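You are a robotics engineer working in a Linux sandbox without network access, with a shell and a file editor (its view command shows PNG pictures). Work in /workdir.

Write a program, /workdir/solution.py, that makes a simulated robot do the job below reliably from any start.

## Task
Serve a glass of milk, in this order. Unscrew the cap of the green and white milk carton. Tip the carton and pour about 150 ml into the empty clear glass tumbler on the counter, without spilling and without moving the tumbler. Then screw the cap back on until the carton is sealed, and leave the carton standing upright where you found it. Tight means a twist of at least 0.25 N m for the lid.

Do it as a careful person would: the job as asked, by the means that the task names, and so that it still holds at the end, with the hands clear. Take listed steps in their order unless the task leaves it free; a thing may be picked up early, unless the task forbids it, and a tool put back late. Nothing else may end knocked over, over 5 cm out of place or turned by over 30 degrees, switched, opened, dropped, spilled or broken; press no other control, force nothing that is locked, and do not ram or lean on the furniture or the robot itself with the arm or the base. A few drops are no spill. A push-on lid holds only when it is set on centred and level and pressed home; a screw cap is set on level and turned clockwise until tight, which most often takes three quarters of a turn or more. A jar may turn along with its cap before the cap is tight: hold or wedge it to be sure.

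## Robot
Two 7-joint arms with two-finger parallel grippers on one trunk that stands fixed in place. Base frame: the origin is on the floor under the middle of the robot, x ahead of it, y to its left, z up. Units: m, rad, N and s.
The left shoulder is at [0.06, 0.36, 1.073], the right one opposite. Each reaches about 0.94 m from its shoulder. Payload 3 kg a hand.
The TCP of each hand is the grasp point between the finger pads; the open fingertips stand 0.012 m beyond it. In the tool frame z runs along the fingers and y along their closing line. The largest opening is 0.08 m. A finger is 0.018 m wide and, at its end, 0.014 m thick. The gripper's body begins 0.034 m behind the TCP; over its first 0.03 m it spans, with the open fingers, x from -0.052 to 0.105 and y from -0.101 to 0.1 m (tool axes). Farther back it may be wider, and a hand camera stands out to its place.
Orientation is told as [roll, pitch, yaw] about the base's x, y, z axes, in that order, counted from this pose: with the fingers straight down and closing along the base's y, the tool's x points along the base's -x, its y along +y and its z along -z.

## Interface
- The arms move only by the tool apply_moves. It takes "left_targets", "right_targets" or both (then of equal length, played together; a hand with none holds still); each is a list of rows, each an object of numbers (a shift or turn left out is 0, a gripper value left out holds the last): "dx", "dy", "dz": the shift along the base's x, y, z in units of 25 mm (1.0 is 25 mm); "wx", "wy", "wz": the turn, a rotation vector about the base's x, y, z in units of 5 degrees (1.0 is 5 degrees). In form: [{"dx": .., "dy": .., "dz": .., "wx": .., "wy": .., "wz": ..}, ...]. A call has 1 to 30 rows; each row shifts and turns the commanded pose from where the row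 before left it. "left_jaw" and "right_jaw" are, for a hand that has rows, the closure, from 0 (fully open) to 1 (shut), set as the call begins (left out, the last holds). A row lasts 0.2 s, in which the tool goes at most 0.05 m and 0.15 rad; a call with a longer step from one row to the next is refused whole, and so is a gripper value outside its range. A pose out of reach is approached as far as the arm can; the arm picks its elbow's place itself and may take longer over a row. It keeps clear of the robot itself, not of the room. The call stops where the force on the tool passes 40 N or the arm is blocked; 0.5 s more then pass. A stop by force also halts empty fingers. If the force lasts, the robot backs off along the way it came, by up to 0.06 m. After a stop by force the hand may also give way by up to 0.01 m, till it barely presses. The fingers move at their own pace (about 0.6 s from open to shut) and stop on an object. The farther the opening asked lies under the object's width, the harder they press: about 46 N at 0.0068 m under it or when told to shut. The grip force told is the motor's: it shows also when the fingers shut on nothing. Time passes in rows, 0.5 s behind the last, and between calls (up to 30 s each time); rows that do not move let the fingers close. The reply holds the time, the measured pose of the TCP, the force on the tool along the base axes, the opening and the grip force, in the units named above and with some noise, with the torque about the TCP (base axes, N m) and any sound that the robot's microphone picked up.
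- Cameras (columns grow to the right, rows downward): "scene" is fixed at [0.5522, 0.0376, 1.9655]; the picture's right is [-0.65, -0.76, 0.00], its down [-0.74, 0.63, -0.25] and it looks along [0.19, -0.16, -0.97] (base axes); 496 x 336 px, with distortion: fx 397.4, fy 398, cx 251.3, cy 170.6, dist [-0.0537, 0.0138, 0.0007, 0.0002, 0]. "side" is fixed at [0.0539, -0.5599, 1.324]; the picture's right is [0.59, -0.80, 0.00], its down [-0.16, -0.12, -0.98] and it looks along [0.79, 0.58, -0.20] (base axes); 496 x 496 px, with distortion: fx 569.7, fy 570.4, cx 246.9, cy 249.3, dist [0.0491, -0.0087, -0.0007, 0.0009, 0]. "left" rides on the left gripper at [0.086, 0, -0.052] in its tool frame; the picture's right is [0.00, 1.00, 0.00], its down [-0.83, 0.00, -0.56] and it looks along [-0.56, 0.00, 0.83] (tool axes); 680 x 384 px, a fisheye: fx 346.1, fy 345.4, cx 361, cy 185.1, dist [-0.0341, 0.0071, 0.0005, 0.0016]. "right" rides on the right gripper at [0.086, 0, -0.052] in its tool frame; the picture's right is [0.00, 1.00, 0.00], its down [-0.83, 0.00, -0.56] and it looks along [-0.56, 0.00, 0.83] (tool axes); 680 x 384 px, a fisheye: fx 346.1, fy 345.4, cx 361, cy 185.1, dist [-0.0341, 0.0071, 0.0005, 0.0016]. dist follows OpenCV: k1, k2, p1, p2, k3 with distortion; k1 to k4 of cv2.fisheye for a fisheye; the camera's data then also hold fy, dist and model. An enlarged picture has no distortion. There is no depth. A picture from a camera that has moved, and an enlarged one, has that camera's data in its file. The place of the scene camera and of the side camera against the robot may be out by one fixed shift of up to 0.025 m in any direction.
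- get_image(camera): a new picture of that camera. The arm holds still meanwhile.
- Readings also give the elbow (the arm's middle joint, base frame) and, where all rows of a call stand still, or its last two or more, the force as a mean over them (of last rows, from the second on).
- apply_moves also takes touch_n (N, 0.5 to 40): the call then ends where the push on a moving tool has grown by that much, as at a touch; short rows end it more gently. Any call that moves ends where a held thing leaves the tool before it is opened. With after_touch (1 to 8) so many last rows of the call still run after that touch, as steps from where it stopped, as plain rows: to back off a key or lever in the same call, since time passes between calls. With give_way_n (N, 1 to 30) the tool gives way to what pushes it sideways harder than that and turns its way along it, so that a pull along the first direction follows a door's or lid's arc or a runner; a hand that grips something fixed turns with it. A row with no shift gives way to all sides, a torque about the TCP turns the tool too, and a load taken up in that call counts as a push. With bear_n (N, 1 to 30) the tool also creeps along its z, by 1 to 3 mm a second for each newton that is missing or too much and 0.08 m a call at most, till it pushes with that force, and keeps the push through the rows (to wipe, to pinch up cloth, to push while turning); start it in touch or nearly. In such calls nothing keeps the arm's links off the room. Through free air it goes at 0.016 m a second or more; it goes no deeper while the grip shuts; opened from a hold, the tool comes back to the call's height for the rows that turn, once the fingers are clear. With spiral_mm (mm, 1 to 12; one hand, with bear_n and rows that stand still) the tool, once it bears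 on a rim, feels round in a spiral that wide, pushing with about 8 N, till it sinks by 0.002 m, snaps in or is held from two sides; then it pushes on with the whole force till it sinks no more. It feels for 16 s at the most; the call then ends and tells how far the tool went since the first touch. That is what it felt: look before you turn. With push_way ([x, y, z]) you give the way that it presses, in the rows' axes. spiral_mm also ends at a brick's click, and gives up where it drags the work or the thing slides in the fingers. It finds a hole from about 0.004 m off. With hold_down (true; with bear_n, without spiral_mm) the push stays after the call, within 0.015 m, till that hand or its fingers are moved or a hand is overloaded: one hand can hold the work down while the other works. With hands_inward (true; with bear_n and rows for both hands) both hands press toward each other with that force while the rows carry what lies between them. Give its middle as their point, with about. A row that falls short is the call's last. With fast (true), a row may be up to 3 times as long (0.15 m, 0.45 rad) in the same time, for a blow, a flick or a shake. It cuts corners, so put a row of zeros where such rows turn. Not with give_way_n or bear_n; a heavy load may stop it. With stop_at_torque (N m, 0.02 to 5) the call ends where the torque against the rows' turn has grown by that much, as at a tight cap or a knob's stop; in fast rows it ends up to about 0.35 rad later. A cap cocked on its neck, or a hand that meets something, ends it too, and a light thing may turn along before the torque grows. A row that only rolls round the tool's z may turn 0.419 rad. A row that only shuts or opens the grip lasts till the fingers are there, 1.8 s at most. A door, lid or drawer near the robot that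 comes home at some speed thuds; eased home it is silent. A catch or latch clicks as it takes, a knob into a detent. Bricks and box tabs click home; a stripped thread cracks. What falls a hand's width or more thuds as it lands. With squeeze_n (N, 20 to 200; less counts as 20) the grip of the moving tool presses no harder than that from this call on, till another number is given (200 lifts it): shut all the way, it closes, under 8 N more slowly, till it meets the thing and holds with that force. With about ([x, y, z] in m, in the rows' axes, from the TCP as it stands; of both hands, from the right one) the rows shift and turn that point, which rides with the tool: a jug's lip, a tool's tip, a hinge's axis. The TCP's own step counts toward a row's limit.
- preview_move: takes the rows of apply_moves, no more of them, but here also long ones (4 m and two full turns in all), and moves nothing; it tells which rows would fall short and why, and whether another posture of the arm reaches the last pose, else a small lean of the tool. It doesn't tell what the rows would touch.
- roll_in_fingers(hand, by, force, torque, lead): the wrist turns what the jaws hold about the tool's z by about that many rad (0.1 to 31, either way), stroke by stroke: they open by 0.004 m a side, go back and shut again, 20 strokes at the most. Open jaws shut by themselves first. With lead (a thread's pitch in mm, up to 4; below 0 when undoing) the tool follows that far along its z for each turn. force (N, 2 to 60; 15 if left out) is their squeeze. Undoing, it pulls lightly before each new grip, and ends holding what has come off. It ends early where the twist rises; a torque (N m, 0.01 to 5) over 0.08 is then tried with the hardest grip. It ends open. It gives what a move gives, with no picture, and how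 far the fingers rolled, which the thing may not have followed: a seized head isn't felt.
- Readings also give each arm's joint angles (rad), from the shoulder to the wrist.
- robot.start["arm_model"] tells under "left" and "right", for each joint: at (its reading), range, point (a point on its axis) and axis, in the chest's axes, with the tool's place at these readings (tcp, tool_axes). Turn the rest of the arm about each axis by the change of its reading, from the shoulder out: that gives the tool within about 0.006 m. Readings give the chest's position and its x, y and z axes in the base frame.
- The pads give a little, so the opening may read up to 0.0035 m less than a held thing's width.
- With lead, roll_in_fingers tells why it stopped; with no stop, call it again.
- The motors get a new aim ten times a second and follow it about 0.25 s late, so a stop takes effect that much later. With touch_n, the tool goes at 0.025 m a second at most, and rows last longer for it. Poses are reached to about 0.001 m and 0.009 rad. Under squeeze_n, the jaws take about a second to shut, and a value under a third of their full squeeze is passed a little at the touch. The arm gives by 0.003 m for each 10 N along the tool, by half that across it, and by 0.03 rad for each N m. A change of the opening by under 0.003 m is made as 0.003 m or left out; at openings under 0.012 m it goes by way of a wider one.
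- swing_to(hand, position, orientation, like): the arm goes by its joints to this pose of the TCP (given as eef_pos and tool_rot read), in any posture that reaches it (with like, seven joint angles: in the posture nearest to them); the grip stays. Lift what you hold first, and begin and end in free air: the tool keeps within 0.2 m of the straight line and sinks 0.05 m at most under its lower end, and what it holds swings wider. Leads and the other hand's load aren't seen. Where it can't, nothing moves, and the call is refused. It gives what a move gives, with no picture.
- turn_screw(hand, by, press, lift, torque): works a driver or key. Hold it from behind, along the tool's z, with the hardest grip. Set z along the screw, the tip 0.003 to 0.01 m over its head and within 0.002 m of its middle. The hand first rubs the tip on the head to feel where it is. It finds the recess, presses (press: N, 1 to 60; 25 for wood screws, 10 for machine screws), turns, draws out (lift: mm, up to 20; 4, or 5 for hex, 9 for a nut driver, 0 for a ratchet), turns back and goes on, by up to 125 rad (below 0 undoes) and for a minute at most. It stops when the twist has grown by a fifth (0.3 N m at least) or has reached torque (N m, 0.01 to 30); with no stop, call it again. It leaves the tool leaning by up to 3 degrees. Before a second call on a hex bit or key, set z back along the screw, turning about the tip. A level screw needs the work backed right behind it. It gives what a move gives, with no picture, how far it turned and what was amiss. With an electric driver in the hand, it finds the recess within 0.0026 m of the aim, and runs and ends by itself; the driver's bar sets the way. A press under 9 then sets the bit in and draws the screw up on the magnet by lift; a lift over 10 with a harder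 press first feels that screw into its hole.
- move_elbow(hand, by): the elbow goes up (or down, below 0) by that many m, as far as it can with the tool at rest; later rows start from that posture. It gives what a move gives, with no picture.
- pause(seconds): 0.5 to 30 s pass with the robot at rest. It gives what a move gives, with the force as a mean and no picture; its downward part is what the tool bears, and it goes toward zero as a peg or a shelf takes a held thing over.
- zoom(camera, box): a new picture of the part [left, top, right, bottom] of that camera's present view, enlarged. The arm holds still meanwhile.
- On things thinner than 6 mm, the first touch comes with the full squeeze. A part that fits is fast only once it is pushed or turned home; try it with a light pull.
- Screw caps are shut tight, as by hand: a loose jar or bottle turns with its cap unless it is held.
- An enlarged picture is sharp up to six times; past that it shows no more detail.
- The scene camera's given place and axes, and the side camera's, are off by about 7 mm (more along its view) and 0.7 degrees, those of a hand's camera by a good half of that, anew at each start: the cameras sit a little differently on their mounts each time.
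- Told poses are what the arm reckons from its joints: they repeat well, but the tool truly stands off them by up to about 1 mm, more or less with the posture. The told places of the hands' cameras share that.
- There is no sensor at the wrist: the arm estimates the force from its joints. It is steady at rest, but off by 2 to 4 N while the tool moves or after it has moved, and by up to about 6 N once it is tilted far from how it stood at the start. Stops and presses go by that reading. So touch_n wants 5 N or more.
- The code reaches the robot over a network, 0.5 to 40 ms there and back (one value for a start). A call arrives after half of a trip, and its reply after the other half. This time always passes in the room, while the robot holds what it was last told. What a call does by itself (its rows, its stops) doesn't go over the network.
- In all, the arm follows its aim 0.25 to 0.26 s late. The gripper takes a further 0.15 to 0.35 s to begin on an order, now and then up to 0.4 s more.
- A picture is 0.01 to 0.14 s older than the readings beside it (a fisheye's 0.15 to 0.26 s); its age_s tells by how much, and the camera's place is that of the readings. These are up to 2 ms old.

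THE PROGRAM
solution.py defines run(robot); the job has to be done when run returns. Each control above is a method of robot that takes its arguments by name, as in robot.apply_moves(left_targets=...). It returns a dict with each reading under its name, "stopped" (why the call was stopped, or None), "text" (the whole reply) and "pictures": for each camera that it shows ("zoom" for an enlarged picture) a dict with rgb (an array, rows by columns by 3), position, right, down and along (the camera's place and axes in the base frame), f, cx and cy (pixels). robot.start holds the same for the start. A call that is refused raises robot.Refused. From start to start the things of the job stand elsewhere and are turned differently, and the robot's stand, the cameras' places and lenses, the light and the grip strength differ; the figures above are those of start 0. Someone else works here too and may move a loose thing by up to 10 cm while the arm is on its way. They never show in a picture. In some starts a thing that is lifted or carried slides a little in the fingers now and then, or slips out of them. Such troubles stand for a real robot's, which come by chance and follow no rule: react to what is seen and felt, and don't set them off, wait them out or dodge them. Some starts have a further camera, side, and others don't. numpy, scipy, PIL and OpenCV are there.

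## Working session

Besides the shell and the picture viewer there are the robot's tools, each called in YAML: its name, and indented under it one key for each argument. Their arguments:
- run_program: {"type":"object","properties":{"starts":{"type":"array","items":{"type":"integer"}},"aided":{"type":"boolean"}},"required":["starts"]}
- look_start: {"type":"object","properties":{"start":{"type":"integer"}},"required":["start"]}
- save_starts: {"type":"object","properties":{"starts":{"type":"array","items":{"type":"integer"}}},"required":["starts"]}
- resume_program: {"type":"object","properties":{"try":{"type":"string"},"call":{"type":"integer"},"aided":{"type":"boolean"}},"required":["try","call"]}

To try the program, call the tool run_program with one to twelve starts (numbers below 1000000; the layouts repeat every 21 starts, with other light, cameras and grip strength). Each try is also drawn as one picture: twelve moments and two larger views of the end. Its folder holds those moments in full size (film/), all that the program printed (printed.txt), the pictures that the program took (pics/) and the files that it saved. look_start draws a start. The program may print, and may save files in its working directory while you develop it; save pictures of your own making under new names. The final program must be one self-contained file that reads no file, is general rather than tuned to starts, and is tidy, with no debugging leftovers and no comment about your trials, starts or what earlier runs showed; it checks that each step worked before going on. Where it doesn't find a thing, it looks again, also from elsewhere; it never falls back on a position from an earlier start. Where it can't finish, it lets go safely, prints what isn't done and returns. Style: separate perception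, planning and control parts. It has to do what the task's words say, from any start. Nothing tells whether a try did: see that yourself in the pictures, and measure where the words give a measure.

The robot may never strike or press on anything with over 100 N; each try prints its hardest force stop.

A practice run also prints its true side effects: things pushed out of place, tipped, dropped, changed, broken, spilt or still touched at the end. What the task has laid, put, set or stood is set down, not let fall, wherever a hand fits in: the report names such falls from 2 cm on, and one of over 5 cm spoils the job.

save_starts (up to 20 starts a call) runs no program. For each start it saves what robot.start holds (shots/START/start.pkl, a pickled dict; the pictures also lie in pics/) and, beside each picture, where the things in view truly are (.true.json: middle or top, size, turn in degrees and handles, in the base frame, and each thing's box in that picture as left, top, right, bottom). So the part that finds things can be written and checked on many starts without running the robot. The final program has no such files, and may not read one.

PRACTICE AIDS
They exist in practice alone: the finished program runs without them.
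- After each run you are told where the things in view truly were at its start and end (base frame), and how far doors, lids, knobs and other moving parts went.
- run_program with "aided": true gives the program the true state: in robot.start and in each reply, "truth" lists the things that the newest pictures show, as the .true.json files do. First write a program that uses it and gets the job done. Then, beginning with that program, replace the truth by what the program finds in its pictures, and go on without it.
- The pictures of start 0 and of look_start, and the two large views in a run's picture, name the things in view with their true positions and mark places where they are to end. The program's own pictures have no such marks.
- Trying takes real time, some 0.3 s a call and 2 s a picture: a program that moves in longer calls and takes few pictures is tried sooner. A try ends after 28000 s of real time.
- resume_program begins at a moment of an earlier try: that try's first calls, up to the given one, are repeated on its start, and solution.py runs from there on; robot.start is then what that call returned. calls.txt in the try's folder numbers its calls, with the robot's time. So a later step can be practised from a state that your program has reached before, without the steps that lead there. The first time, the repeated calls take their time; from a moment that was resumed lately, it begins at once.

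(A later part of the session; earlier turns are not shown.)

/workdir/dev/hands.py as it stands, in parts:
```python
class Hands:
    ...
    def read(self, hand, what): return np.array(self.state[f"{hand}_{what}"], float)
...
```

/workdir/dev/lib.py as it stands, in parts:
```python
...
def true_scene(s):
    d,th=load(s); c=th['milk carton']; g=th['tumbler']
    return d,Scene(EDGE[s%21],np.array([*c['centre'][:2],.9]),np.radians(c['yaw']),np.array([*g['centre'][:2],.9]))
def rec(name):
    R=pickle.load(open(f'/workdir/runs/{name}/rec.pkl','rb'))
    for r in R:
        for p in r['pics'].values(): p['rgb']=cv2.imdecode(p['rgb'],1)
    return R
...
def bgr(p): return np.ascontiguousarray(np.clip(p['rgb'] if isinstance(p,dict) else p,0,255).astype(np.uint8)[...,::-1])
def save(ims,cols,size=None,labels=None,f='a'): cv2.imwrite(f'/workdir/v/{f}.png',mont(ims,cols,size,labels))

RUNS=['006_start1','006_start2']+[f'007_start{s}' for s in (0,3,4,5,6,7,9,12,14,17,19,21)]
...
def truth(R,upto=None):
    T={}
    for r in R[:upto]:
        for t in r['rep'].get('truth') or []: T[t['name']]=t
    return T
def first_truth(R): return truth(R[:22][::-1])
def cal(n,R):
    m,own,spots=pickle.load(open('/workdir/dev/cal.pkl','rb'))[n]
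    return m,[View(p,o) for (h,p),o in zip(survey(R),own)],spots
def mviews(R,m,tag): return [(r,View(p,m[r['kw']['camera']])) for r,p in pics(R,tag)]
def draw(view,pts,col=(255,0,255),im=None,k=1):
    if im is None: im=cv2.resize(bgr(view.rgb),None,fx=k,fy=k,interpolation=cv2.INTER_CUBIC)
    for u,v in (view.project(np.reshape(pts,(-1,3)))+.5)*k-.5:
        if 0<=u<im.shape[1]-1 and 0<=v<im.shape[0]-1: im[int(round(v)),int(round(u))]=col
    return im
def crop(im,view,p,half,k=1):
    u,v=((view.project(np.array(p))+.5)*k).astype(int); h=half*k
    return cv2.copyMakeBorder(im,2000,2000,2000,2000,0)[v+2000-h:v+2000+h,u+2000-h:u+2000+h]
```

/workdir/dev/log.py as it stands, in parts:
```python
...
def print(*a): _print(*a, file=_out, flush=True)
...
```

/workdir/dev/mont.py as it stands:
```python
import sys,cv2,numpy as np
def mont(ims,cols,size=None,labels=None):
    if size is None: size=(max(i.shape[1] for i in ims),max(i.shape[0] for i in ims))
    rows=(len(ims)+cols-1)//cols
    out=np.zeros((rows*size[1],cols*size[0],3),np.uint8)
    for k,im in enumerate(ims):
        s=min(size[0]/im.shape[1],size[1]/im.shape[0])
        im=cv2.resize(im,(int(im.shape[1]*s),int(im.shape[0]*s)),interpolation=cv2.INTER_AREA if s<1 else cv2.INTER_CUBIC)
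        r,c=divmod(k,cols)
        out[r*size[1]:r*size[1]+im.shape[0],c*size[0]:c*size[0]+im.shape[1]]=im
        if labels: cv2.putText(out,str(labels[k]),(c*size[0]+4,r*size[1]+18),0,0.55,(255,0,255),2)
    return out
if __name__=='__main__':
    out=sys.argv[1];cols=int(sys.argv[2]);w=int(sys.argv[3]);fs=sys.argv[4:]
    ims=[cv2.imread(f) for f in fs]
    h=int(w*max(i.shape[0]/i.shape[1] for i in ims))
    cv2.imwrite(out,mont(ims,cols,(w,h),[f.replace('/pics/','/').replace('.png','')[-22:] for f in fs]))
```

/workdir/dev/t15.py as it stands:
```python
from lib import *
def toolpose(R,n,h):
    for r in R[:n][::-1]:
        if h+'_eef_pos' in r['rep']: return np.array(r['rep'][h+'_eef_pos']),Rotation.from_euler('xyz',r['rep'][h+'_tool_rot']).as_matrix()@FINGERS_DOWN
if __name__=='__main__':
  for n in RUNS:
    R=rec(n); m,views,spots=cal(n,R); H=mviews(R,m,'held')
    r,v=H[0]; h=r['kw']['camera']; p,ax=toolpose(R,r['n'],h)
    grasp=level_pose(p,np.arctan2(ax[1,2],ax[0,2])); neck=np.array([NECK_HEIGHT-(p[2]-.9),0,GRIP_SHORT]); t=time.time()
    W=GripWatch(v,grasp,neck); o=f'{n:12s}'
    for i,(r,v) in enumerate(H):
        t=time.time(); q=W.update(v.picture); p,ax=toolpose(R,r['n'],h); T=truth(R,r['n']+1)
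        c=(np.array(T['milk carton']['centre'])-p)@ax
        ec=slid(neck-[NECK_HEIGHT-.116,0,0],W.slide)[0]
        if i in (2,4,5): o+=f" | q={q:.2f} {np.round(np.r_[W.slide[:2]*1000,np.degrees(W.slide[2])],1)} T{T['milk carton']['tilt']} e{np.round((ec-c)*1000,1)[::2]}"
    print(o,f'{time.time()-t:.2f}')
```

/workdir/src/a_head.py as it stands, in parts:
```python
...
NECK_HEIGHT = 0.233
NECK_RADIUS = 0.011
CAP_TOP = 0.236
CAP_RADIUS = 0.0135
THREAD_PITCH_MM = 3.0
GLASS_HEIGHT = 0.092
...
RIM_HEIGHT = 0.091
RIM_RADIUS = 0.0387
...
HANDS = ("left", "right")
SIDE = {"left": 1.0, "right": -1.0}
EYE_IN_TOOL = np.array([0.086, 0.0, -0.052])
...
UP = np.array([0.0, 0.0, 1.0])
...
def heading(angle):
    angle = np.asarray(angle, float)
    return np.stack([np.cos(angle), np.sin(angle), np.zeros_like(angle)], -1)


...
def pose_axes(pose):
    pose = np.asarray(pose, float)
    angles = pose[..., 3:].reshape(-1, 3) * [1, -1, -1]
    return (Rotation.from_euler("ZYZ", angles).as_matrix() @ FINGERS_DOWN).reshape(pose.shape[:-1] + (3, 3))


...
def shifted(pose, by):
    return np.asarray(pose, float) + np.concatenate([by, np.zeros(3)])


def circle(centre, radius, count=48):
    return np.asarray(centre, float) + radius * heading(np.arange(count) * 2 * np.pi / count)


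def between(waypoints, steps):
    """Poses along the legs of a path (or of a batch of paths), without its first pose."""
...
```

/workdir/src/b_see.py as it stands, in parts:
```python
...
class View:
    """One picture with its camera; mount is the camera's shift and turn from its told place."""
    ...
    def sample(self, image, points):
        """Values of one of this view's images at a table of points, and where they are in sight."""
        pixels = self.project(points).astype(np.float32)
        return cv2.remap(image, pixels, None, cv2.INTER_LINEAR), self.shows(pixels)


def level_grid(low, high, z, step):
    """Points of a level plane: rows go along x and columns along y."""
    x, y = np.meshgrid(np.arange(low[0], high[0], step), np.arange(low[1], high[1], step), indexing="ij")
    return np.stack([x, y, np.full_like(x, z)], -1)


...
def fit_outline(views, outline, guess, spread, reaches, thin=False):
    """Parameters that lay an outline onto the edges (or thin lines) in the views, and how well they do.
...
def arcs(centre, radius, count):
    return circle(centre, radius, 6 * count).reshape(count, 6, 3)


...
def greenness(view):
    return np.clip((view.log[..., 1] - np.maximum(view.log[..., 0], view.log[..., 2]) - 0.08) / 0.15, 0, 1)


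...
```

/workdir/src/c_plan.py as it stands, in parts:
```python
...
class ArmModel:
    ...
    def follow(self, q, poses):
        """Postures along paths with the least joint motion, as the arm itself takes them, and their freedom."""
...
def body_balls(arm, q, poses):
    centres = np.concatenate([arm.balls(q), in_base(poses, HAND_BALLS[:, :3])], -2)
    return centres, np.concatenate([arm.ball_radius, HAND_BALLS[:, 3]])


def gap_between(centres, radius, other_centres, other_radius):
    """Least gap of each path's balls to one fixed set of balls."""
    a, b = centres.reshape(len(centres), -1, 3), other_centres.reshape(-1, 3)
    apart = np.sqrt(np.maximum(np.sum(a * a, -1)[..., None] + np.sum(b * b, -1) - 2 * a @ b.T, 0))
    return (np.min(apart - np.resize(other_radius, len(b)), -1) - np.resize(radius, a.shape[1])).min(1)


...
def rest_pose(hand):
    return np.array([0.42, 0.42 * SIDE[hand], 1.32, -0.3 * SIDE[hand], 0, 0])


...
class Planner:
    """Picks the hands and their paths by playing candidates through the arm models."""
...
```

```bash
cd /workdir/dev && cat > t16.py <<'E'
from lib import *
ims=[];L=[]
for n in sys.argv[1].split(','):
    R=rec(n); m,views,spots=cal(n,R)
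    for r,v in mviews(R,m,'cap')[:2]+mviews(R,m,'neck')[1:2]+mviews(R,m,'off'):
        T=truth(R,r['n']+1); c=np.array(T['milk carton']['centre'])-.116*UP
        im=draw(v,circle(c+.2255*UP,.0145,24),k=4); im=draw(v,circle(c+.233*UP,.011,24),(0,0,255),im,4); 
        l=np.array(T['lid']['centre']); im=draw(v,circle(l+.005*UP,.0135,24),(255,255,0),im,4)
        ims.append(crop(cv2.dilate(im,None,iterations=0),v,c+.233*UP+(0.012*UP if r['tag']=='neck' else 0),85 if r['tag']!='neck' else 105,4)); L.append(f"{n} {r['tag']}")
save(ims,4,(480,480),L)
E
python3 t16.py 007_start3,007_start4,007_start17
```

```text
(no output)
```

View /workdir/v/a.png

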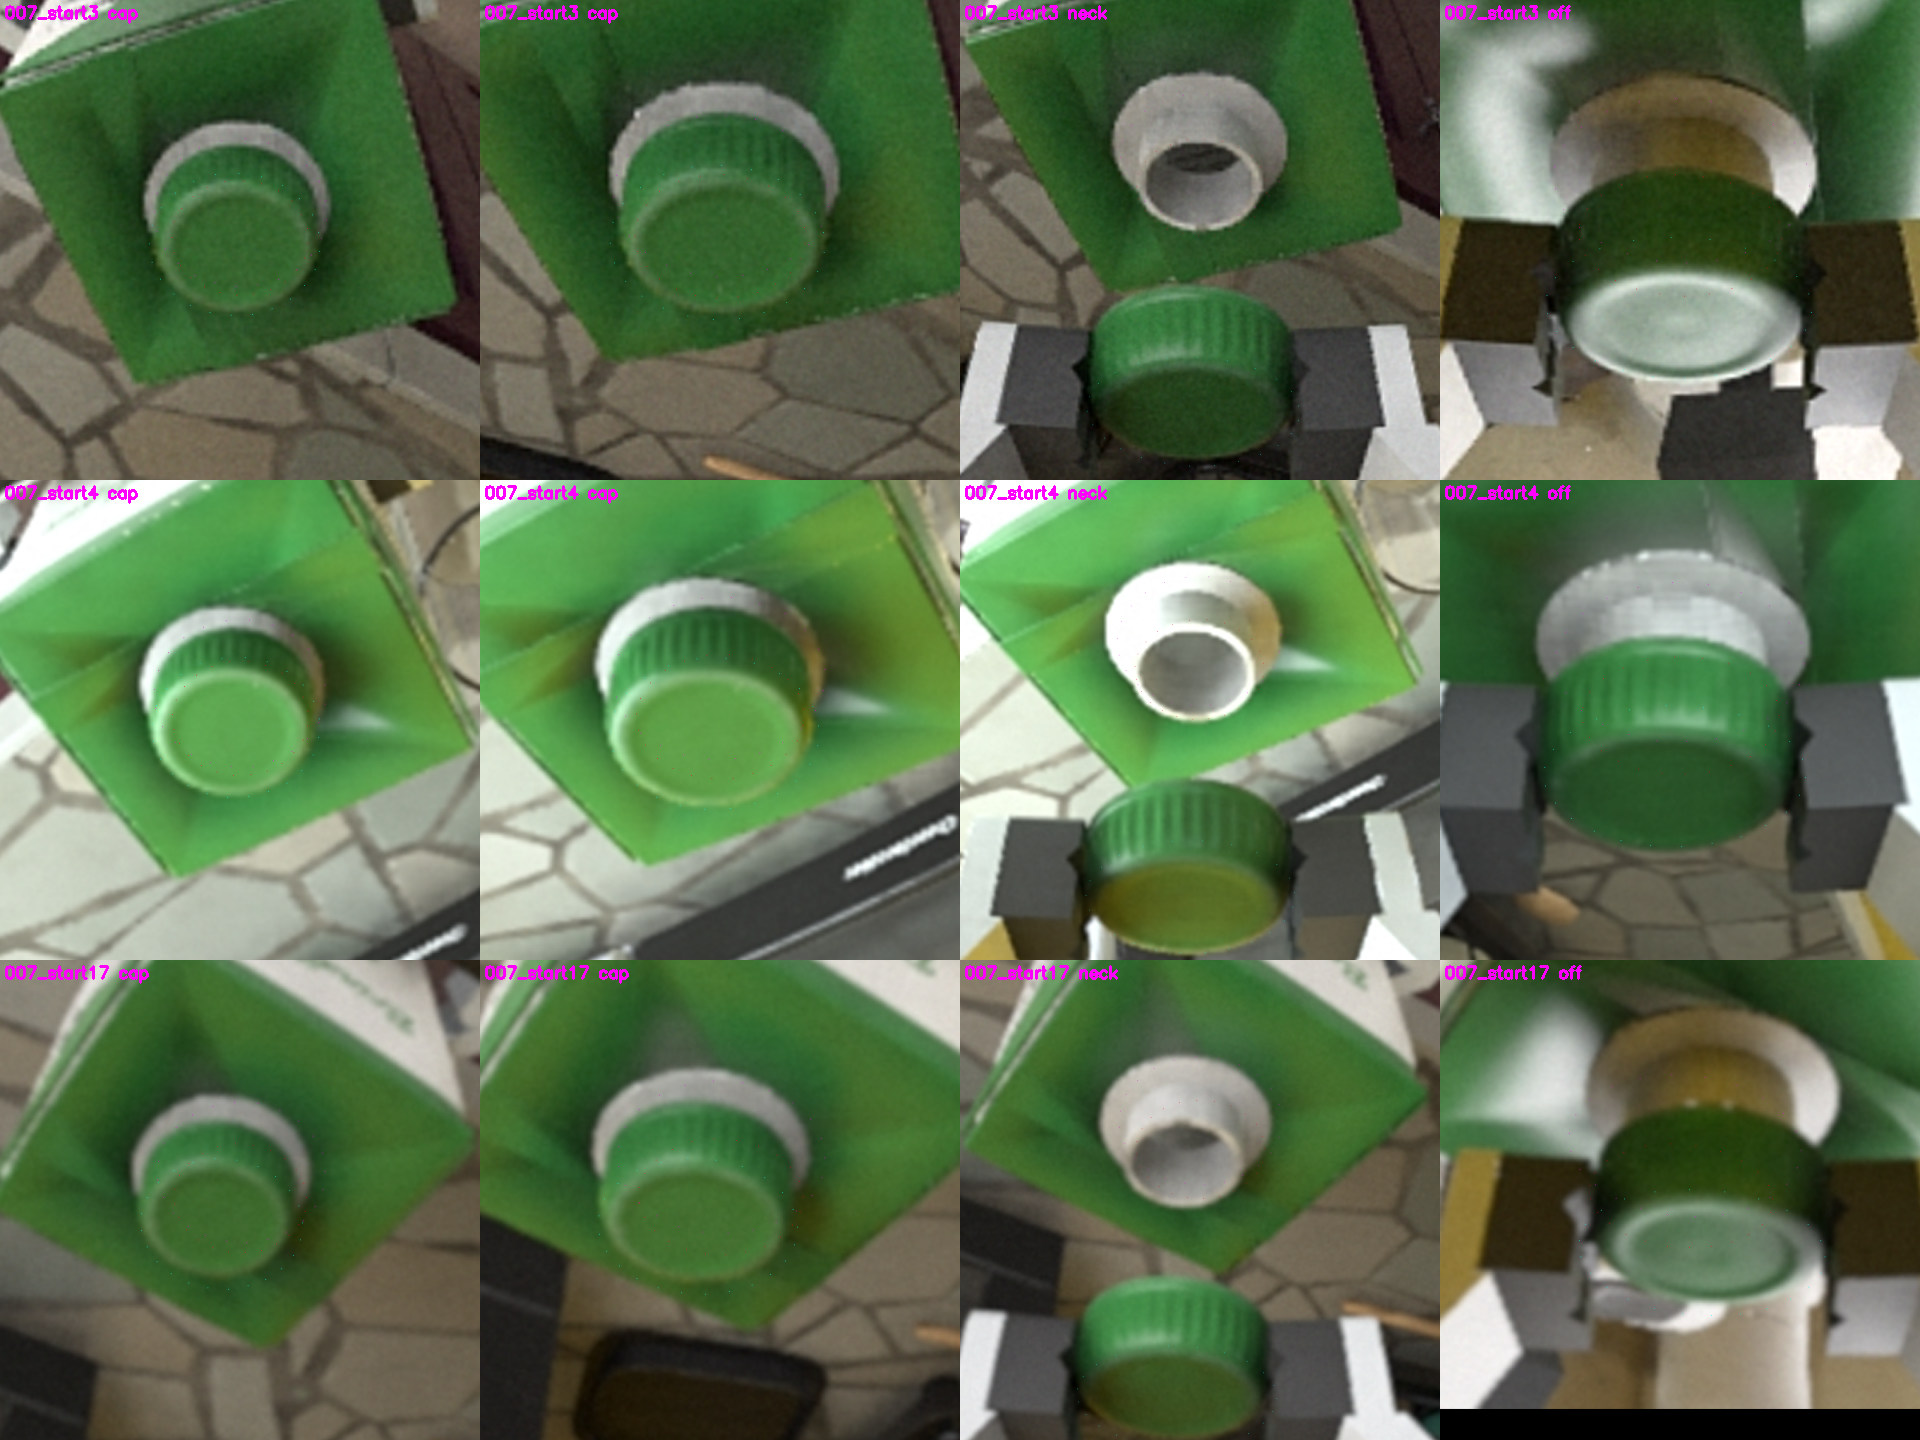

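```bash
cd /workdir/dev && cat > t17.py <<'E'
from lib import *
from t15 import toolpose
def arc(centre,radius,view,a,b,count):
    line=view.position-centre; ang=np.arctan2(line[1],line[0])+np.radians(np.linspace(a,b,6*count))
    return (centre+radius*heading(ang)).reshape(count,6,3)
def outl(capped):
    def f(p,view):
        c=p[:3]
        P=np.concatenate([arc(c+p[3]*UP,p[4],view,-100,100,10), arc(c+p[5]*UP,p[6],view,-65,65,5) if capped else arc(c+p[5]*UP,p[6],view,125,235,5)])
        return P,np.ones(len(P),bool)
    return f
A=[];B=[]
for n in RUNS:
    R=rec(n); m,views,spots=cal(n,R); o=f'{n:12s}'
    C=mviews(R,m,'cap')[:2]; T=truth(R,C[1][0]['n']+1); c=np.array(T['lid']['centre'])+.002*UP
    p,q=fit_outline([v for _,v in C],outl(1),[*c,-.011,.0155,-.007,.013],[1e-5]*3+[.003,.002,.003,.002],(.002,.002,.001,.001)); A.append(p[3:]); o+=f' {np.round(p[3:]*1000,1)} {q:.2f}'
    N=mviews(R,m,'neck')
    if N:
      p,q=fit_outline([v for _,v in N[:2]],outl(0),[*c,-.011,.0155,0,.0105],[1e-5]*3+[.003,.002,.003,.002],(.002,.002,.001,.001)); B.append(p[3:]); o+=f' {np.round(p[3:]*1000,1)} {q:.2f}'
      for r,v in (N[1],N[-2]):
        pp,ax=toolpose(R,r['n'],r['kw']['camera']); T=truth(R,r['n']+1); o+=f" | {np.round((np.array(T['lid']['centre'])-pp)@ax*1000,1)} {T['lid']['tilt']}"
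    print(o)
print(np.median(A,0)*1000,np.median(B,0)*1000)
E
python3 t17.py
```

```text
006_start1   [-12.2  15.2  -8.6  13. ] 0.35 [-11.8  16.6  -1.6  10.5] 0.39 | [ 1.6 -0.4  8.5] 2 | [2.1 0.8 8.5] 0
006_start2   [-12.2  15.8  -8.1  13.5] 0.58 [-11.4  15.8  -0.3  10.1] 0.54 | [-0.6 -0.2  7.7] 1 | [-0.1 -0.3  6.9] 1
007_start0   [-11.   15.8  -5.7  13.2] 0.41 [-7.2 16.2  1.4 11.4] 0.55 | [-0.3  0.5  6.2] 1 | [0.1 0.6 8.1] 0
007_start3   [-11.4  15.4  -8.   12.7] 0.71 [-10.1  15.6   0.6  11. ] 0.81 | [-0.7 -0.1  7.4] 1 | [-0.2 -0.2  7.5] 1
007_start4   [-10.8  15.5  -8.2  12.8] 0.50 [-9.2 15.7  1.4 11.2] 0.48 | [-0.7  0.3  7.3] 1 | [-0.2 -0.4  6.9] 1
007_start5   [-8.5 15.3 -8.2 13. ] 0.27 [-14.5  14.4  -1.1   9.7] 0.34 | [0.6 0.6 8.7] 0 | [0.3 0.3 9. ] 0
007_start6   [-11.1  15.9  -8.1  12.8] 0.73 [-10.8  15.6   0.9  10.2] 0.49 | [-0.6  0.7  8. ] 0 | [0.4 0.5 7.7] 0
007_start7   [-11.   15.5  -8.5  12.5] 0.50 [-9.8 16.   0.6 11.2] 0.77 | [ 0.7 -0.8  8.5] 1 | [ 0.7 -0.9  8.3] 1
007_start9   [-11.7  15.5  -7.6  13.2] 0.41 [-7.  15.   1.5 10.1] 0.47 | [-1.3  1.3  9.2] 0 | [-221.   103.8  274.7] 180
007_start12  [-12.9  15.   -6.7  13.4] 0.27 [-11.7  15.1   0.5  11.2] 0.52 | [-0.2 -0.9  7.9] 0 | [-0.7 -1.5  7.7] 0
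007_start14  [-11.7  14.8  -6.9  12.9] 0.38 [-10.1  15.9   1.3  10.5] 0.63 | [ 0.  -0.2  7.1] 1 | [0.3 0.7 7.2] 1
007_start17  [-12.5  16.1  -8.4  13.4] 0.57 [-10.7  16.7  -0.8  10.8] 0.50 | [-1.1  0.6  9.2] 2 | [-0.8  0.5  9.1] 0
007_start19  [-11.1  14.8  -8.2  11.9] 0.45 [-11.   15.1   0.6  10.6] 0.54 | [-0.1 -0.4  6.2] 0 | [-0.3  0.1  6.9] 0
007_start21  [-8.2 15.6 -4.6 13.5] 0.73 [-9.5 15.5  1.4 10.8] 0.68 | [-0.3  0.3  7.3] 1 | [-0.3  1.   6.5] 0
[-11.252  15.462  -8.113  13.005] [-10.401  15.629   0.606  10.68 ]
```

```bash
cd /workdir/dev && cat > t18.py <<'E'
from lib import *
ims=[];L=[]
for n,degs in (('006_start1',(60,80,81,82,84,86)),('006_start2',(60,73,74,75,77,79))):
    R=rec(n); m,views,spots=cal(n,R); g=np.array([*first_truth(R)['tumbler']['centre'][:2],.9])
    for r,v in mviews(R,m,'pour '):
        if float(r['tag'].split()[1]) in degs:
            ims.append(crop(cv2.resize(bgr(v.rgb),None,fx=3,fy=3,interpolation=cv2.INTER_CUBIC),v,g+.06*UP,95,3)); L.append(r['tag'])
for n in ('007_start3','007_start4','007_start6','007_start7','007_start12','007_start17'):
    R=rec(n); m,views,spots=cal(n,R); g=np.array([*first_truth(R)['tumbler']['centre'][:2],.9])
    r,v=mviews(R,m,'empty')[0]
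    ims.append(crop(cv2.resize(bgr(v.rgb),None,fx=3,fy=3,interpolation=cv2.INTER_CUBIC),v,g+.06*UP,95,3)); L.append(n)
save(ims,6,(320,320),L)
E
python3 t18.py
```

```text
(no output)
```

View /workdir/v/a.png

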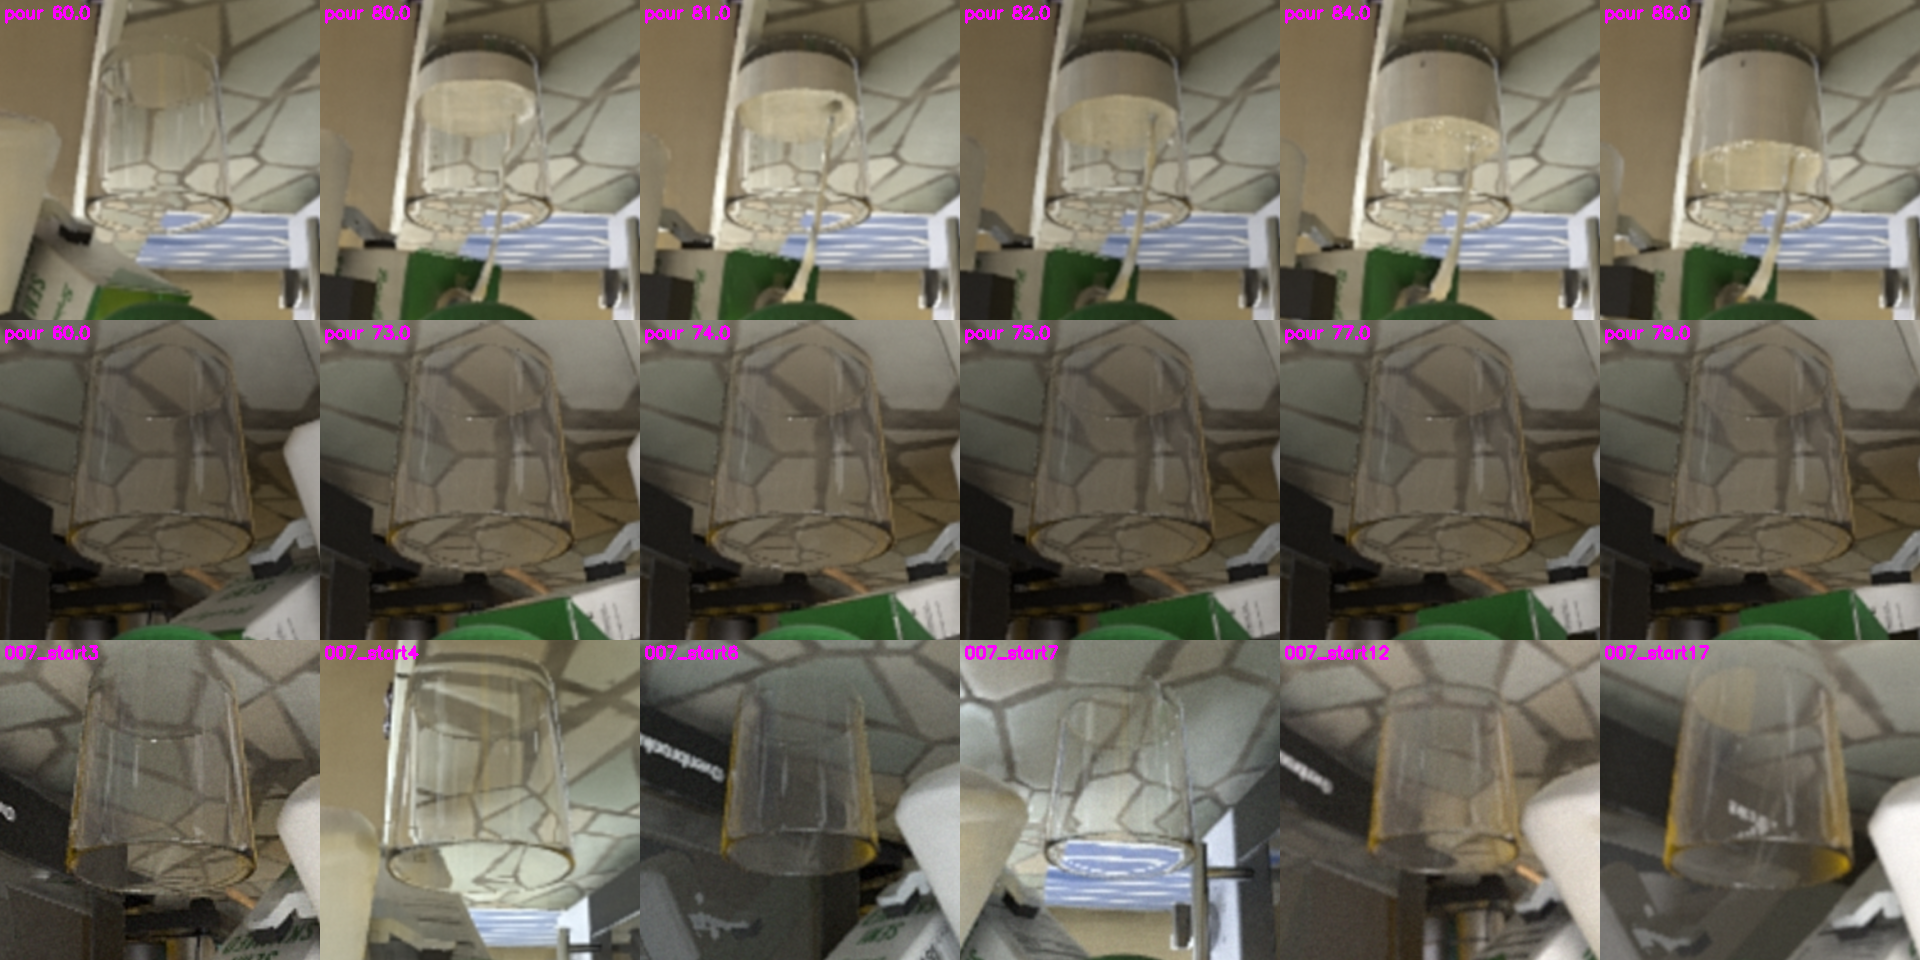

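```bash
cd /workdir && cat >> src/b_see.py <<'E'


def facing_arc(centre, radius, view, first, last, count):
    """Stretches of a level circle, between two angles (degrees) counted from the side that faces the camera."""
    line = view.position - centre
    angles = np.arctan2(line[1], line[0]) + np.radians(np.linspace(first, last, 6 * count))
    return (centre + radius * heading(angles)).reshape(count, 6, 3)


def find_spout(views, guess, capped):
    """Middle of the top of the upright carton's neck, from the white flange on the green top; and the fit's quality."""
    def outline(neck, view):
        inner = ((neck - CAP_SKIRT * UP, CAP_RADIUS, view, -65, 65, 5) if capped else (neck, NECK_RADIUS, view, 125, 235, 5))
        points = np.concatenate([facing_arc(neck - FLANGE_DROP * UP, FLANGE_RADIUS, view, -100, 100, 10), facing_arc(*inner)])
        return points, np.ones(len(points), bool)

    shifts = level_grid((-0.015, -0.015), (0.015, 0.015), 0, 0.00075).reshape(-1, 3)
    contrast = 0
    for view, (margin, sign) in itertools.product(views, ((0.0012, 1), (-0.0012, -1))):
        ring = facing_arc(guess - FLANGE_DROP * UP, FLANGE_RADIUS + margin, view, -100, 100, 6).reshape(-1, 3)
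        green, seen = view.sample(greenness(view), ring + shifts[:, None])
        contrast = contrast + sign * (green * seen).mean(1)
    return fit_outline(views, outline, guess + shifts[contrast.argmax()], (0.002, 0.002, 0.001), (0.0012, 0.001, 0.0007))


class LevelGauge:
    """Reads the milk's level in the glass from a camera that stands still, against a picture of the empty glass."""

    HEIGHTS = np.arange(0.004, 0.085, 0.0005)

    def __init__(self, empty, glass):
        def outline(foot, _):
            return arcs(foot + RIM_HEIGHT * UP, RIM_RADIUS, 16), np.ones(16, bool)
        self.empty = empty
        self.foot, self.quality = fit_outline([empty], outline, glass, (0.002, 0.002, 0.003), (0.004, 0.003, 0.002), thin=True)
        self.walls = [np.array([facing_arc(self.foot + h * UP, milk_radius(h), empty, middle - 55, middle + 55, 8).reshape(-1, 3)
                                for h in self.HEIGHTS]) for middle in (0, 180)]
        self.before = [empty.sample(empty.log, wall)[0] for wall in self.walls]

    def profiles(self, picture):
        view = View(picture, self.empty.mount)
        return [view.sample(view.log, wall)[0] for wall in self.walls]
E
python3 - <<'E'
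a=open('/workdir/src/a_head.py').read()
a=a.replace("NECK_RADIUS = 0.011\nCAP_TOP = 0.236\nCAP_RADIUS = 0.0135\n","NECK_RADIUS = 0.0107\nFLANGE_DROP = 0.011         # from the neck's top down to the rim of the white flange\nFLANGE_RADIUS = 0.0155\nCAP_TOP = 0.236\nCAP_SKIRT = 0.008           # from the neck's top down to the rim of the shut cap\nCAP_HEIGHT = 0.011\nCAP_RADIUS = 0.013\n")
a+='''

def milk_radius(height):
    """Inner radius of the tumbler at a height over its foot."""
    return 0.0336 + 0.049 * height
'''
open('/workdir/src/a_head.py','w').write(a)
E
cd dev && cat > t17.py <<'E'
from lib import *
rng=np.random.default_rng(0)
for n in RUNS:
    R=rec(n); m,views,spots=cal(n,R); o=f'{n:12s}'
    C=mviews(R,m,'cap')[:2]; T=truth(R,C[1][0]['n']+1); c=np.array(T['lid']['centre'])+.002*UP; N=mviews(R,m,'neck')
    for V,capped in ((C,1),(C[1:],1),(N[:2],0),(N[1:2],0)):
        p,q=find_spout([v for _,v in V],c+np.r_[rng.uniform(-.008,.008,2),0],capped); o+=f' | {np.round((p-c)*1000,1)} {q:.2f}'
    print(o)
E
python3 t17.py; cat > t18.py <<'E'
from lib import *
ims=[];L=[]
for n,degs in (('006_start1',range(74,88)),('006_start2',range(80,94))):
    R=rec(n); m,views,spots=cal(n,R); g=np.array([*first_truth(R)['tumbler']['centre'][:2],.9])
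    G=LevelGauge(mviews(R,m,'empty')[0][1],g); print((G.foot-g)*1000,G.quality)
    for r,v in mviews(R,m,'pour '):
        if float(r['tag'].split()[1]) in degs:
            f,b=G.profiles(v.picture); im=np.exp(np.vstack([f[::-1],b[::-1]]))-12
            ims.append(cv2.resize(bgr(im*1.2),(130,480))); L.append(r['tag'][5:])
save(ims,14,(134,484),L)
E
python3 t18.py
```

```text
006_start1   | [-6.7  0.8  0.1] 0.30 | [-1.   0.1  0.2] 0.62 | [-1.7  1.4  0.8] 0.59 | [-1.7  1.   0.1] 0.66
006_start2   | [-1.1 -0.3  0.2] 0.53 | [-1.1 -0.5  0.4] 0.83 | [-2.  -0.8  0.4] 0.48 | [-2.  -0.9  0.5] 0.86
007_start0   | [0.5 0.7 0.3] 0.32 | [ 0.9 -1.1  0.2] 0.50 | [-0.1  0.6  0.5] 0.23 | [-0.3 -1.6  0. ] 0.50
007_start3   | [-0.2  0.4 -0.3] 0.70 | [-0.8  0.2  0.5] 0.84 | [0.2 0.3 1.1] 0.68 | [ 0.5 -0.1  1. ] 0.81
007_start4   | [-0.7 -0.8 -0.1] 0.59 | [-1.  -0.5  0.3] 0.66 | [ 1.6 -0.2  0.8] 0.56 | [ 0.5 -0.9  0.2] 0.57
007_start5   | [-3.2  0.1  0.4] 0.46 | [-3.3  0.2  0.5] 0.81 | [-2.5  0.  -0.8] 0.56 | [-3.2  0.1 -0.2] 0.84
007_start6   | [-0.2 -0.5  0.1] 0.58 | [-0.4 -0.7  0.5] 0.76 | [ 0.4 -0.5  0.4] 0.37 | [-0.3 -0.5  0.8] 0.74
007_start7   | [0.1 0.2 0.1] 0.39 | [-0.   0.6  0.4] 0.71 | [-0.4  0.4  1.1] 0.57 | [-0.3  0.   0.5] 0.52
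007_start9   | [-0.6 -0.6 -0.4] 0.71 | [-1.1 -0.2  0.3] 0.83 | [ 2.7 -2.7 -0.9] 0.68 | [ 2.1 -2.   0.2] 0.78
007_start12  | [-2.3  0.6  0.1] 0.38 | [-3.1  0.6  0.5] 0.55 | [-1.1  0.3 -0.2] 0.28 | [-1.5  0.2  0.4] 0.50
007_start14  | [ 0.1  1.7 -0.2] 0.33 | [-0.7  0.3  0.4] 0.56 | [ 0.1 -0.3  0.3] 0.39 | [-0.2 -0.4  0.7] 0.45
007_start17  | [-1.7 -1.1  0.3] 0.50 | [-1.9 -1.   0.5] 0.55 | [ 1.1 -1.  -1.4] 0.50 | [-0.8 -1.3  0.6] 0.73
007_start19  | [0.9 0.3 0.2] 0.49 | [0.8 0.4 0.3] 0.81 | [0.3 0.3 0.3] 0.58 | [ 0.4  0.1 -0. ] 0.83
007_start21  | [ 0.4 -0.6  0.4] 0.43 | [ 1.2 -1.4  0.3] 0.62 | [ 0.2 -0.1  1.2] 0.62 | [ 0.5 -0.5  0.5] 0.62
[-1.244 -0.136 -0.144] 0.62173426
[-0.282  0.086 -1.121] 0.6835027
```

View /workdir/v/a.png

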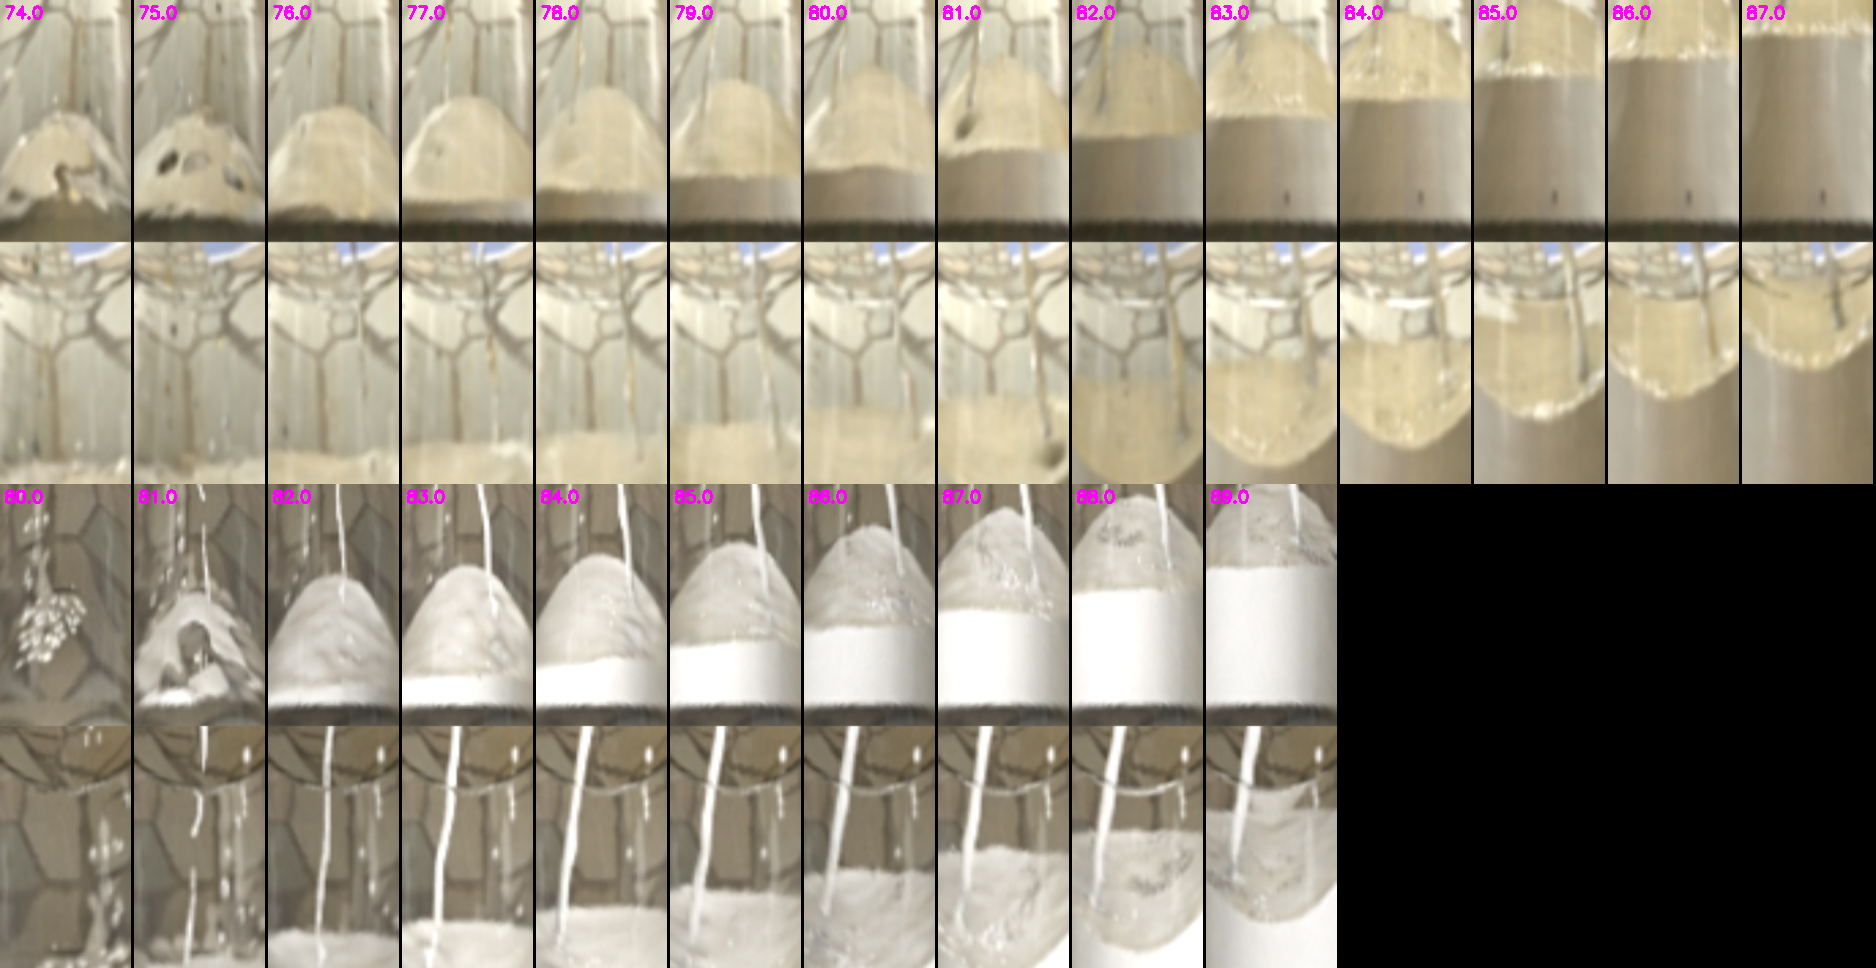

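```bash
cd /workdir/dev && cat > t19.py <<'E'
from lib import *
for s in (0,1,4):
  d,sc=true_scene(s); P=Planner(d); print('shoulder',P.arms['left'].point[0],P.arms['right'].point[0],P.arms['left'].low,P.arms['left'].high)
for hand in HANDS:
  arm=P.arms[hand]; S=SIDE[hand]
  for x in (.70,.75,.78,.795,.81,.83,.85):
    o=f'{hand} x={x}'
    for y in (.1,.2,.3,.38):
        route=np.array([rest_pose(hand),[.6,S*y,1.0,0,0,0],[x,S*y,.95,0,0,0],[x,S*y,.913,0,0,0]])
        path,fr=arm.follow(P.rest[hand],between(route,6)[None]); o+=f' {fr[0]:.2f}'
    print(o)
def survey_poses(hand):
    poses = []
    for x, y, z, yaw, pitch, spin in ((0.47, 0.25, 1.33, -25, 20,0), (0.58, 0.28, 1.31, -55, 8,0), (0.54, 0.06, 1.30, 15, 15,0),
        (0.70,0.30,1.36,-10,50,180),(0.72,0.12,1.36,-25,55,180),(0.70,-0.04,1.36,-20,55,180)):
        pose = np.array([0, 0, 0, SIDE[hand] * np.radians(yaw), np.radians(pitch), SIDE[hand]*np.radians(spin)])
        poses.append(shifted(pose, [x, SIDE[hand] * y, z] - pose_axes(pose) @ EYE_IN_TOOL))
    return poses
for hand in HANDS:
    arm=P.arms[hand]; q=P.rest[hand]; last=rest_pose(hand); other=P.arms[HANDS[hand=='left']]; oq=P.rest[HANDS[hand=='left']]
    for pose in survey_poses(hand)+[rest_pose(hand)]:
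        poses=between([last,pose],12)[None]; path,fr=arm.follow(q,poses); q=path[0,-1]; last=pose
        b=body_balls(arm,path,poses)
        print(hand,pose,fr,q,'low',(b[0][...,2]-b[1]).min().round(3),'top',(b[0][...,2]+b[1]).max().round(3),'xmax',(b[0][...,0]+b[1]).max().round(3),gap_between(*b,*body_balls(other,oq,rest_pose(HANDS[hand=='left']))))
    print(P.rest[hand])
E
python3 t19.py
```

```text
shoulder [0.06  0.36  1.073] [ 0.06  -0.36   1.073] [-2.862 -1.728 -2.862  0.105 -2.862 -0.576 -3.648] [2.862 1.728 2.862 3.037 2.862 3.124 2.077]
shoulder [0.06  0.36  1.073] [ 0.06  -0.36   1.073] [-2.862 -1.728 -2.862  0.105 -2.862 -0.576 -3.648] [2.862 1.728 2.862 3.037 2.862 3.124 2.077]
shoulder [0.06  0.36  1.073] [ 0.06  -0.36   1.073] [-2.862 -1.728 -2.862  0.105 -2.862 -0.576 -3.648] [2.862 1.728 2.862 3.037 2.862 3.124 2.077]
left x=0.7 0.86 0.83 0.81 0.81
left x=0.75 0.83 0.83 0.81 0.81
left x=0.78 0.61 0.82 0.81 0.81
left x=0.795 0.47 0.72 0.81 0.81
left x=0.81 0.28 0.60 0.72 0.73
left x=0.83 -1.00 0.39 0.55 0.57
left x=0.85 -1.00 -1.00 0.31 0.34
right x=0.7 0.86 0.83 0.81 0.81
right x=0.75 0.82 0.83 0.81 0.81
right x=0.78 0.61 0.82 0.81 0.81
right x=0.795 0.47 0.72 0.81 0.81
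right x=0.81 0.27 0.60 0.72 0.73
right x=0.83 -1.00 0.39 0.55 0.57
right x=0.85 -1.00 -1.00 0.30 0.34
left [ 0.559  0.208  1.311 -0.436  0.349  0.   ] [1.079] [ 0.373 -0.307 -0.079  1.893  0.027  1.209 -0.148] low 1.138 top 1.613 xmax 0.608 [0.442]
left [ 0.633  0.204  1.27  -0.96   0.14   0.   ] [1.014] [ 0.391  0.058 -0.163  1.514  0.103  1.467 -0.737] low 1.155 top 1.588 xmax 0.725 [0.445]
left [0.633 0.085 1.272 0.262 0.262 0.   ] [0.936] [ 0.572  0.139 -0.079  1.436 -0.171  1.378  0.774] low 1.159 top 1.562 xmax 0.72 [0.354]
left [ 0.685  0.303  1.261 -0.175  0.873  3.142] [0.475] [ 0.658 -0.205 -0.547  2.14  -0.089  0.308 -3.173] low 1.158 top 1.553 xmax 0.722 [0.358]
left [ 0.714  0.123  1.26  -0.436  0.96   3.142] [0.155] [ 0.882  0.033 -0.519  1.948  0.329  0.217 -3.492] low 1.158 top 1.506 xmax 0.746 [0.424]
left [ 0.694 -0.038  1.26  -0.349  0.96   3.142] [0.233] [ 1.128  0.228 -0.62   1.732 -0.222  0.287 -2.722] low 1.157 top 1.494 xmax 0.744 [0.275]
left [ 0.42  0.42  1.32 -0.3   0.    0.  ] [0.956] [ 0.538 -0.622 -0.44   1.942 -0.256  1.769 -0.179] low 1.131 top 1.614 xmax 0.711 [0.291]
[ 0.221 -0.56  -0.251  1.95  -0.134  1.736 -0.316]
right [ 0.559 -0.208  1.311  0.436  0.349  0.   ] [1.077] [ 0.142 -0.307  0.111  1.892  0.102  1.213 -0.202] low 1.139 top 1.613 xmax 0.608 [0.443]
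right [ 0.633 -0.204  1.27   0.96   0.14   0.   ] [1.014] [ 0.169  0.057  0.069  1.514  0.089  1.466 -0.727] low 1.155 top 1.588 xmax 0.725 [0.445]
right [ 0.633 -0.085  1.272 -0.262  0.262  0.   ] [0.934] [ 0.36   0.141  0.156  1.434 -0.208  1.383  0.795] low 1.159 top 1.562 xmax 0.72 [0.316]
right [ 0.685 -0.303  1.261  0.175  0.873 -3.142] [0.384] [ 0.427 -0.185 -0.322  2.14   0.039  0.307 -3.264] low 1.158 top 1.553 xmax 0.722 [0.331]
right [ 0.714 -0.123  1.26   0.436  0.96  -3.142] [0.176] [ 0.607  0.029 -0.243  1.95   0.301  0.214 -3.472] low 1.159 top 1.507 xmax 0.746 [0.385]
right [ 0.694  0.038  1.26   0.349  0.96  -3.142] [0.261] [ 0.854  0.201 -0.327  1.722 -0.387  0.306 -2.612] low 1.158 top 1.494 xmax 0.744 [0.275]
right [ 0.42 -0.42  1.32  0.3   0.    0.  ] [0.964] [ 0.275 -0.568 -0.285  1.949 -0.154  1.74  -0.293] low 1.136 top 1.614 xmax 0.711 [0.291]
[-0.    -0.539 -0.109  1.952 -0.056  1.726 -0.402]
```

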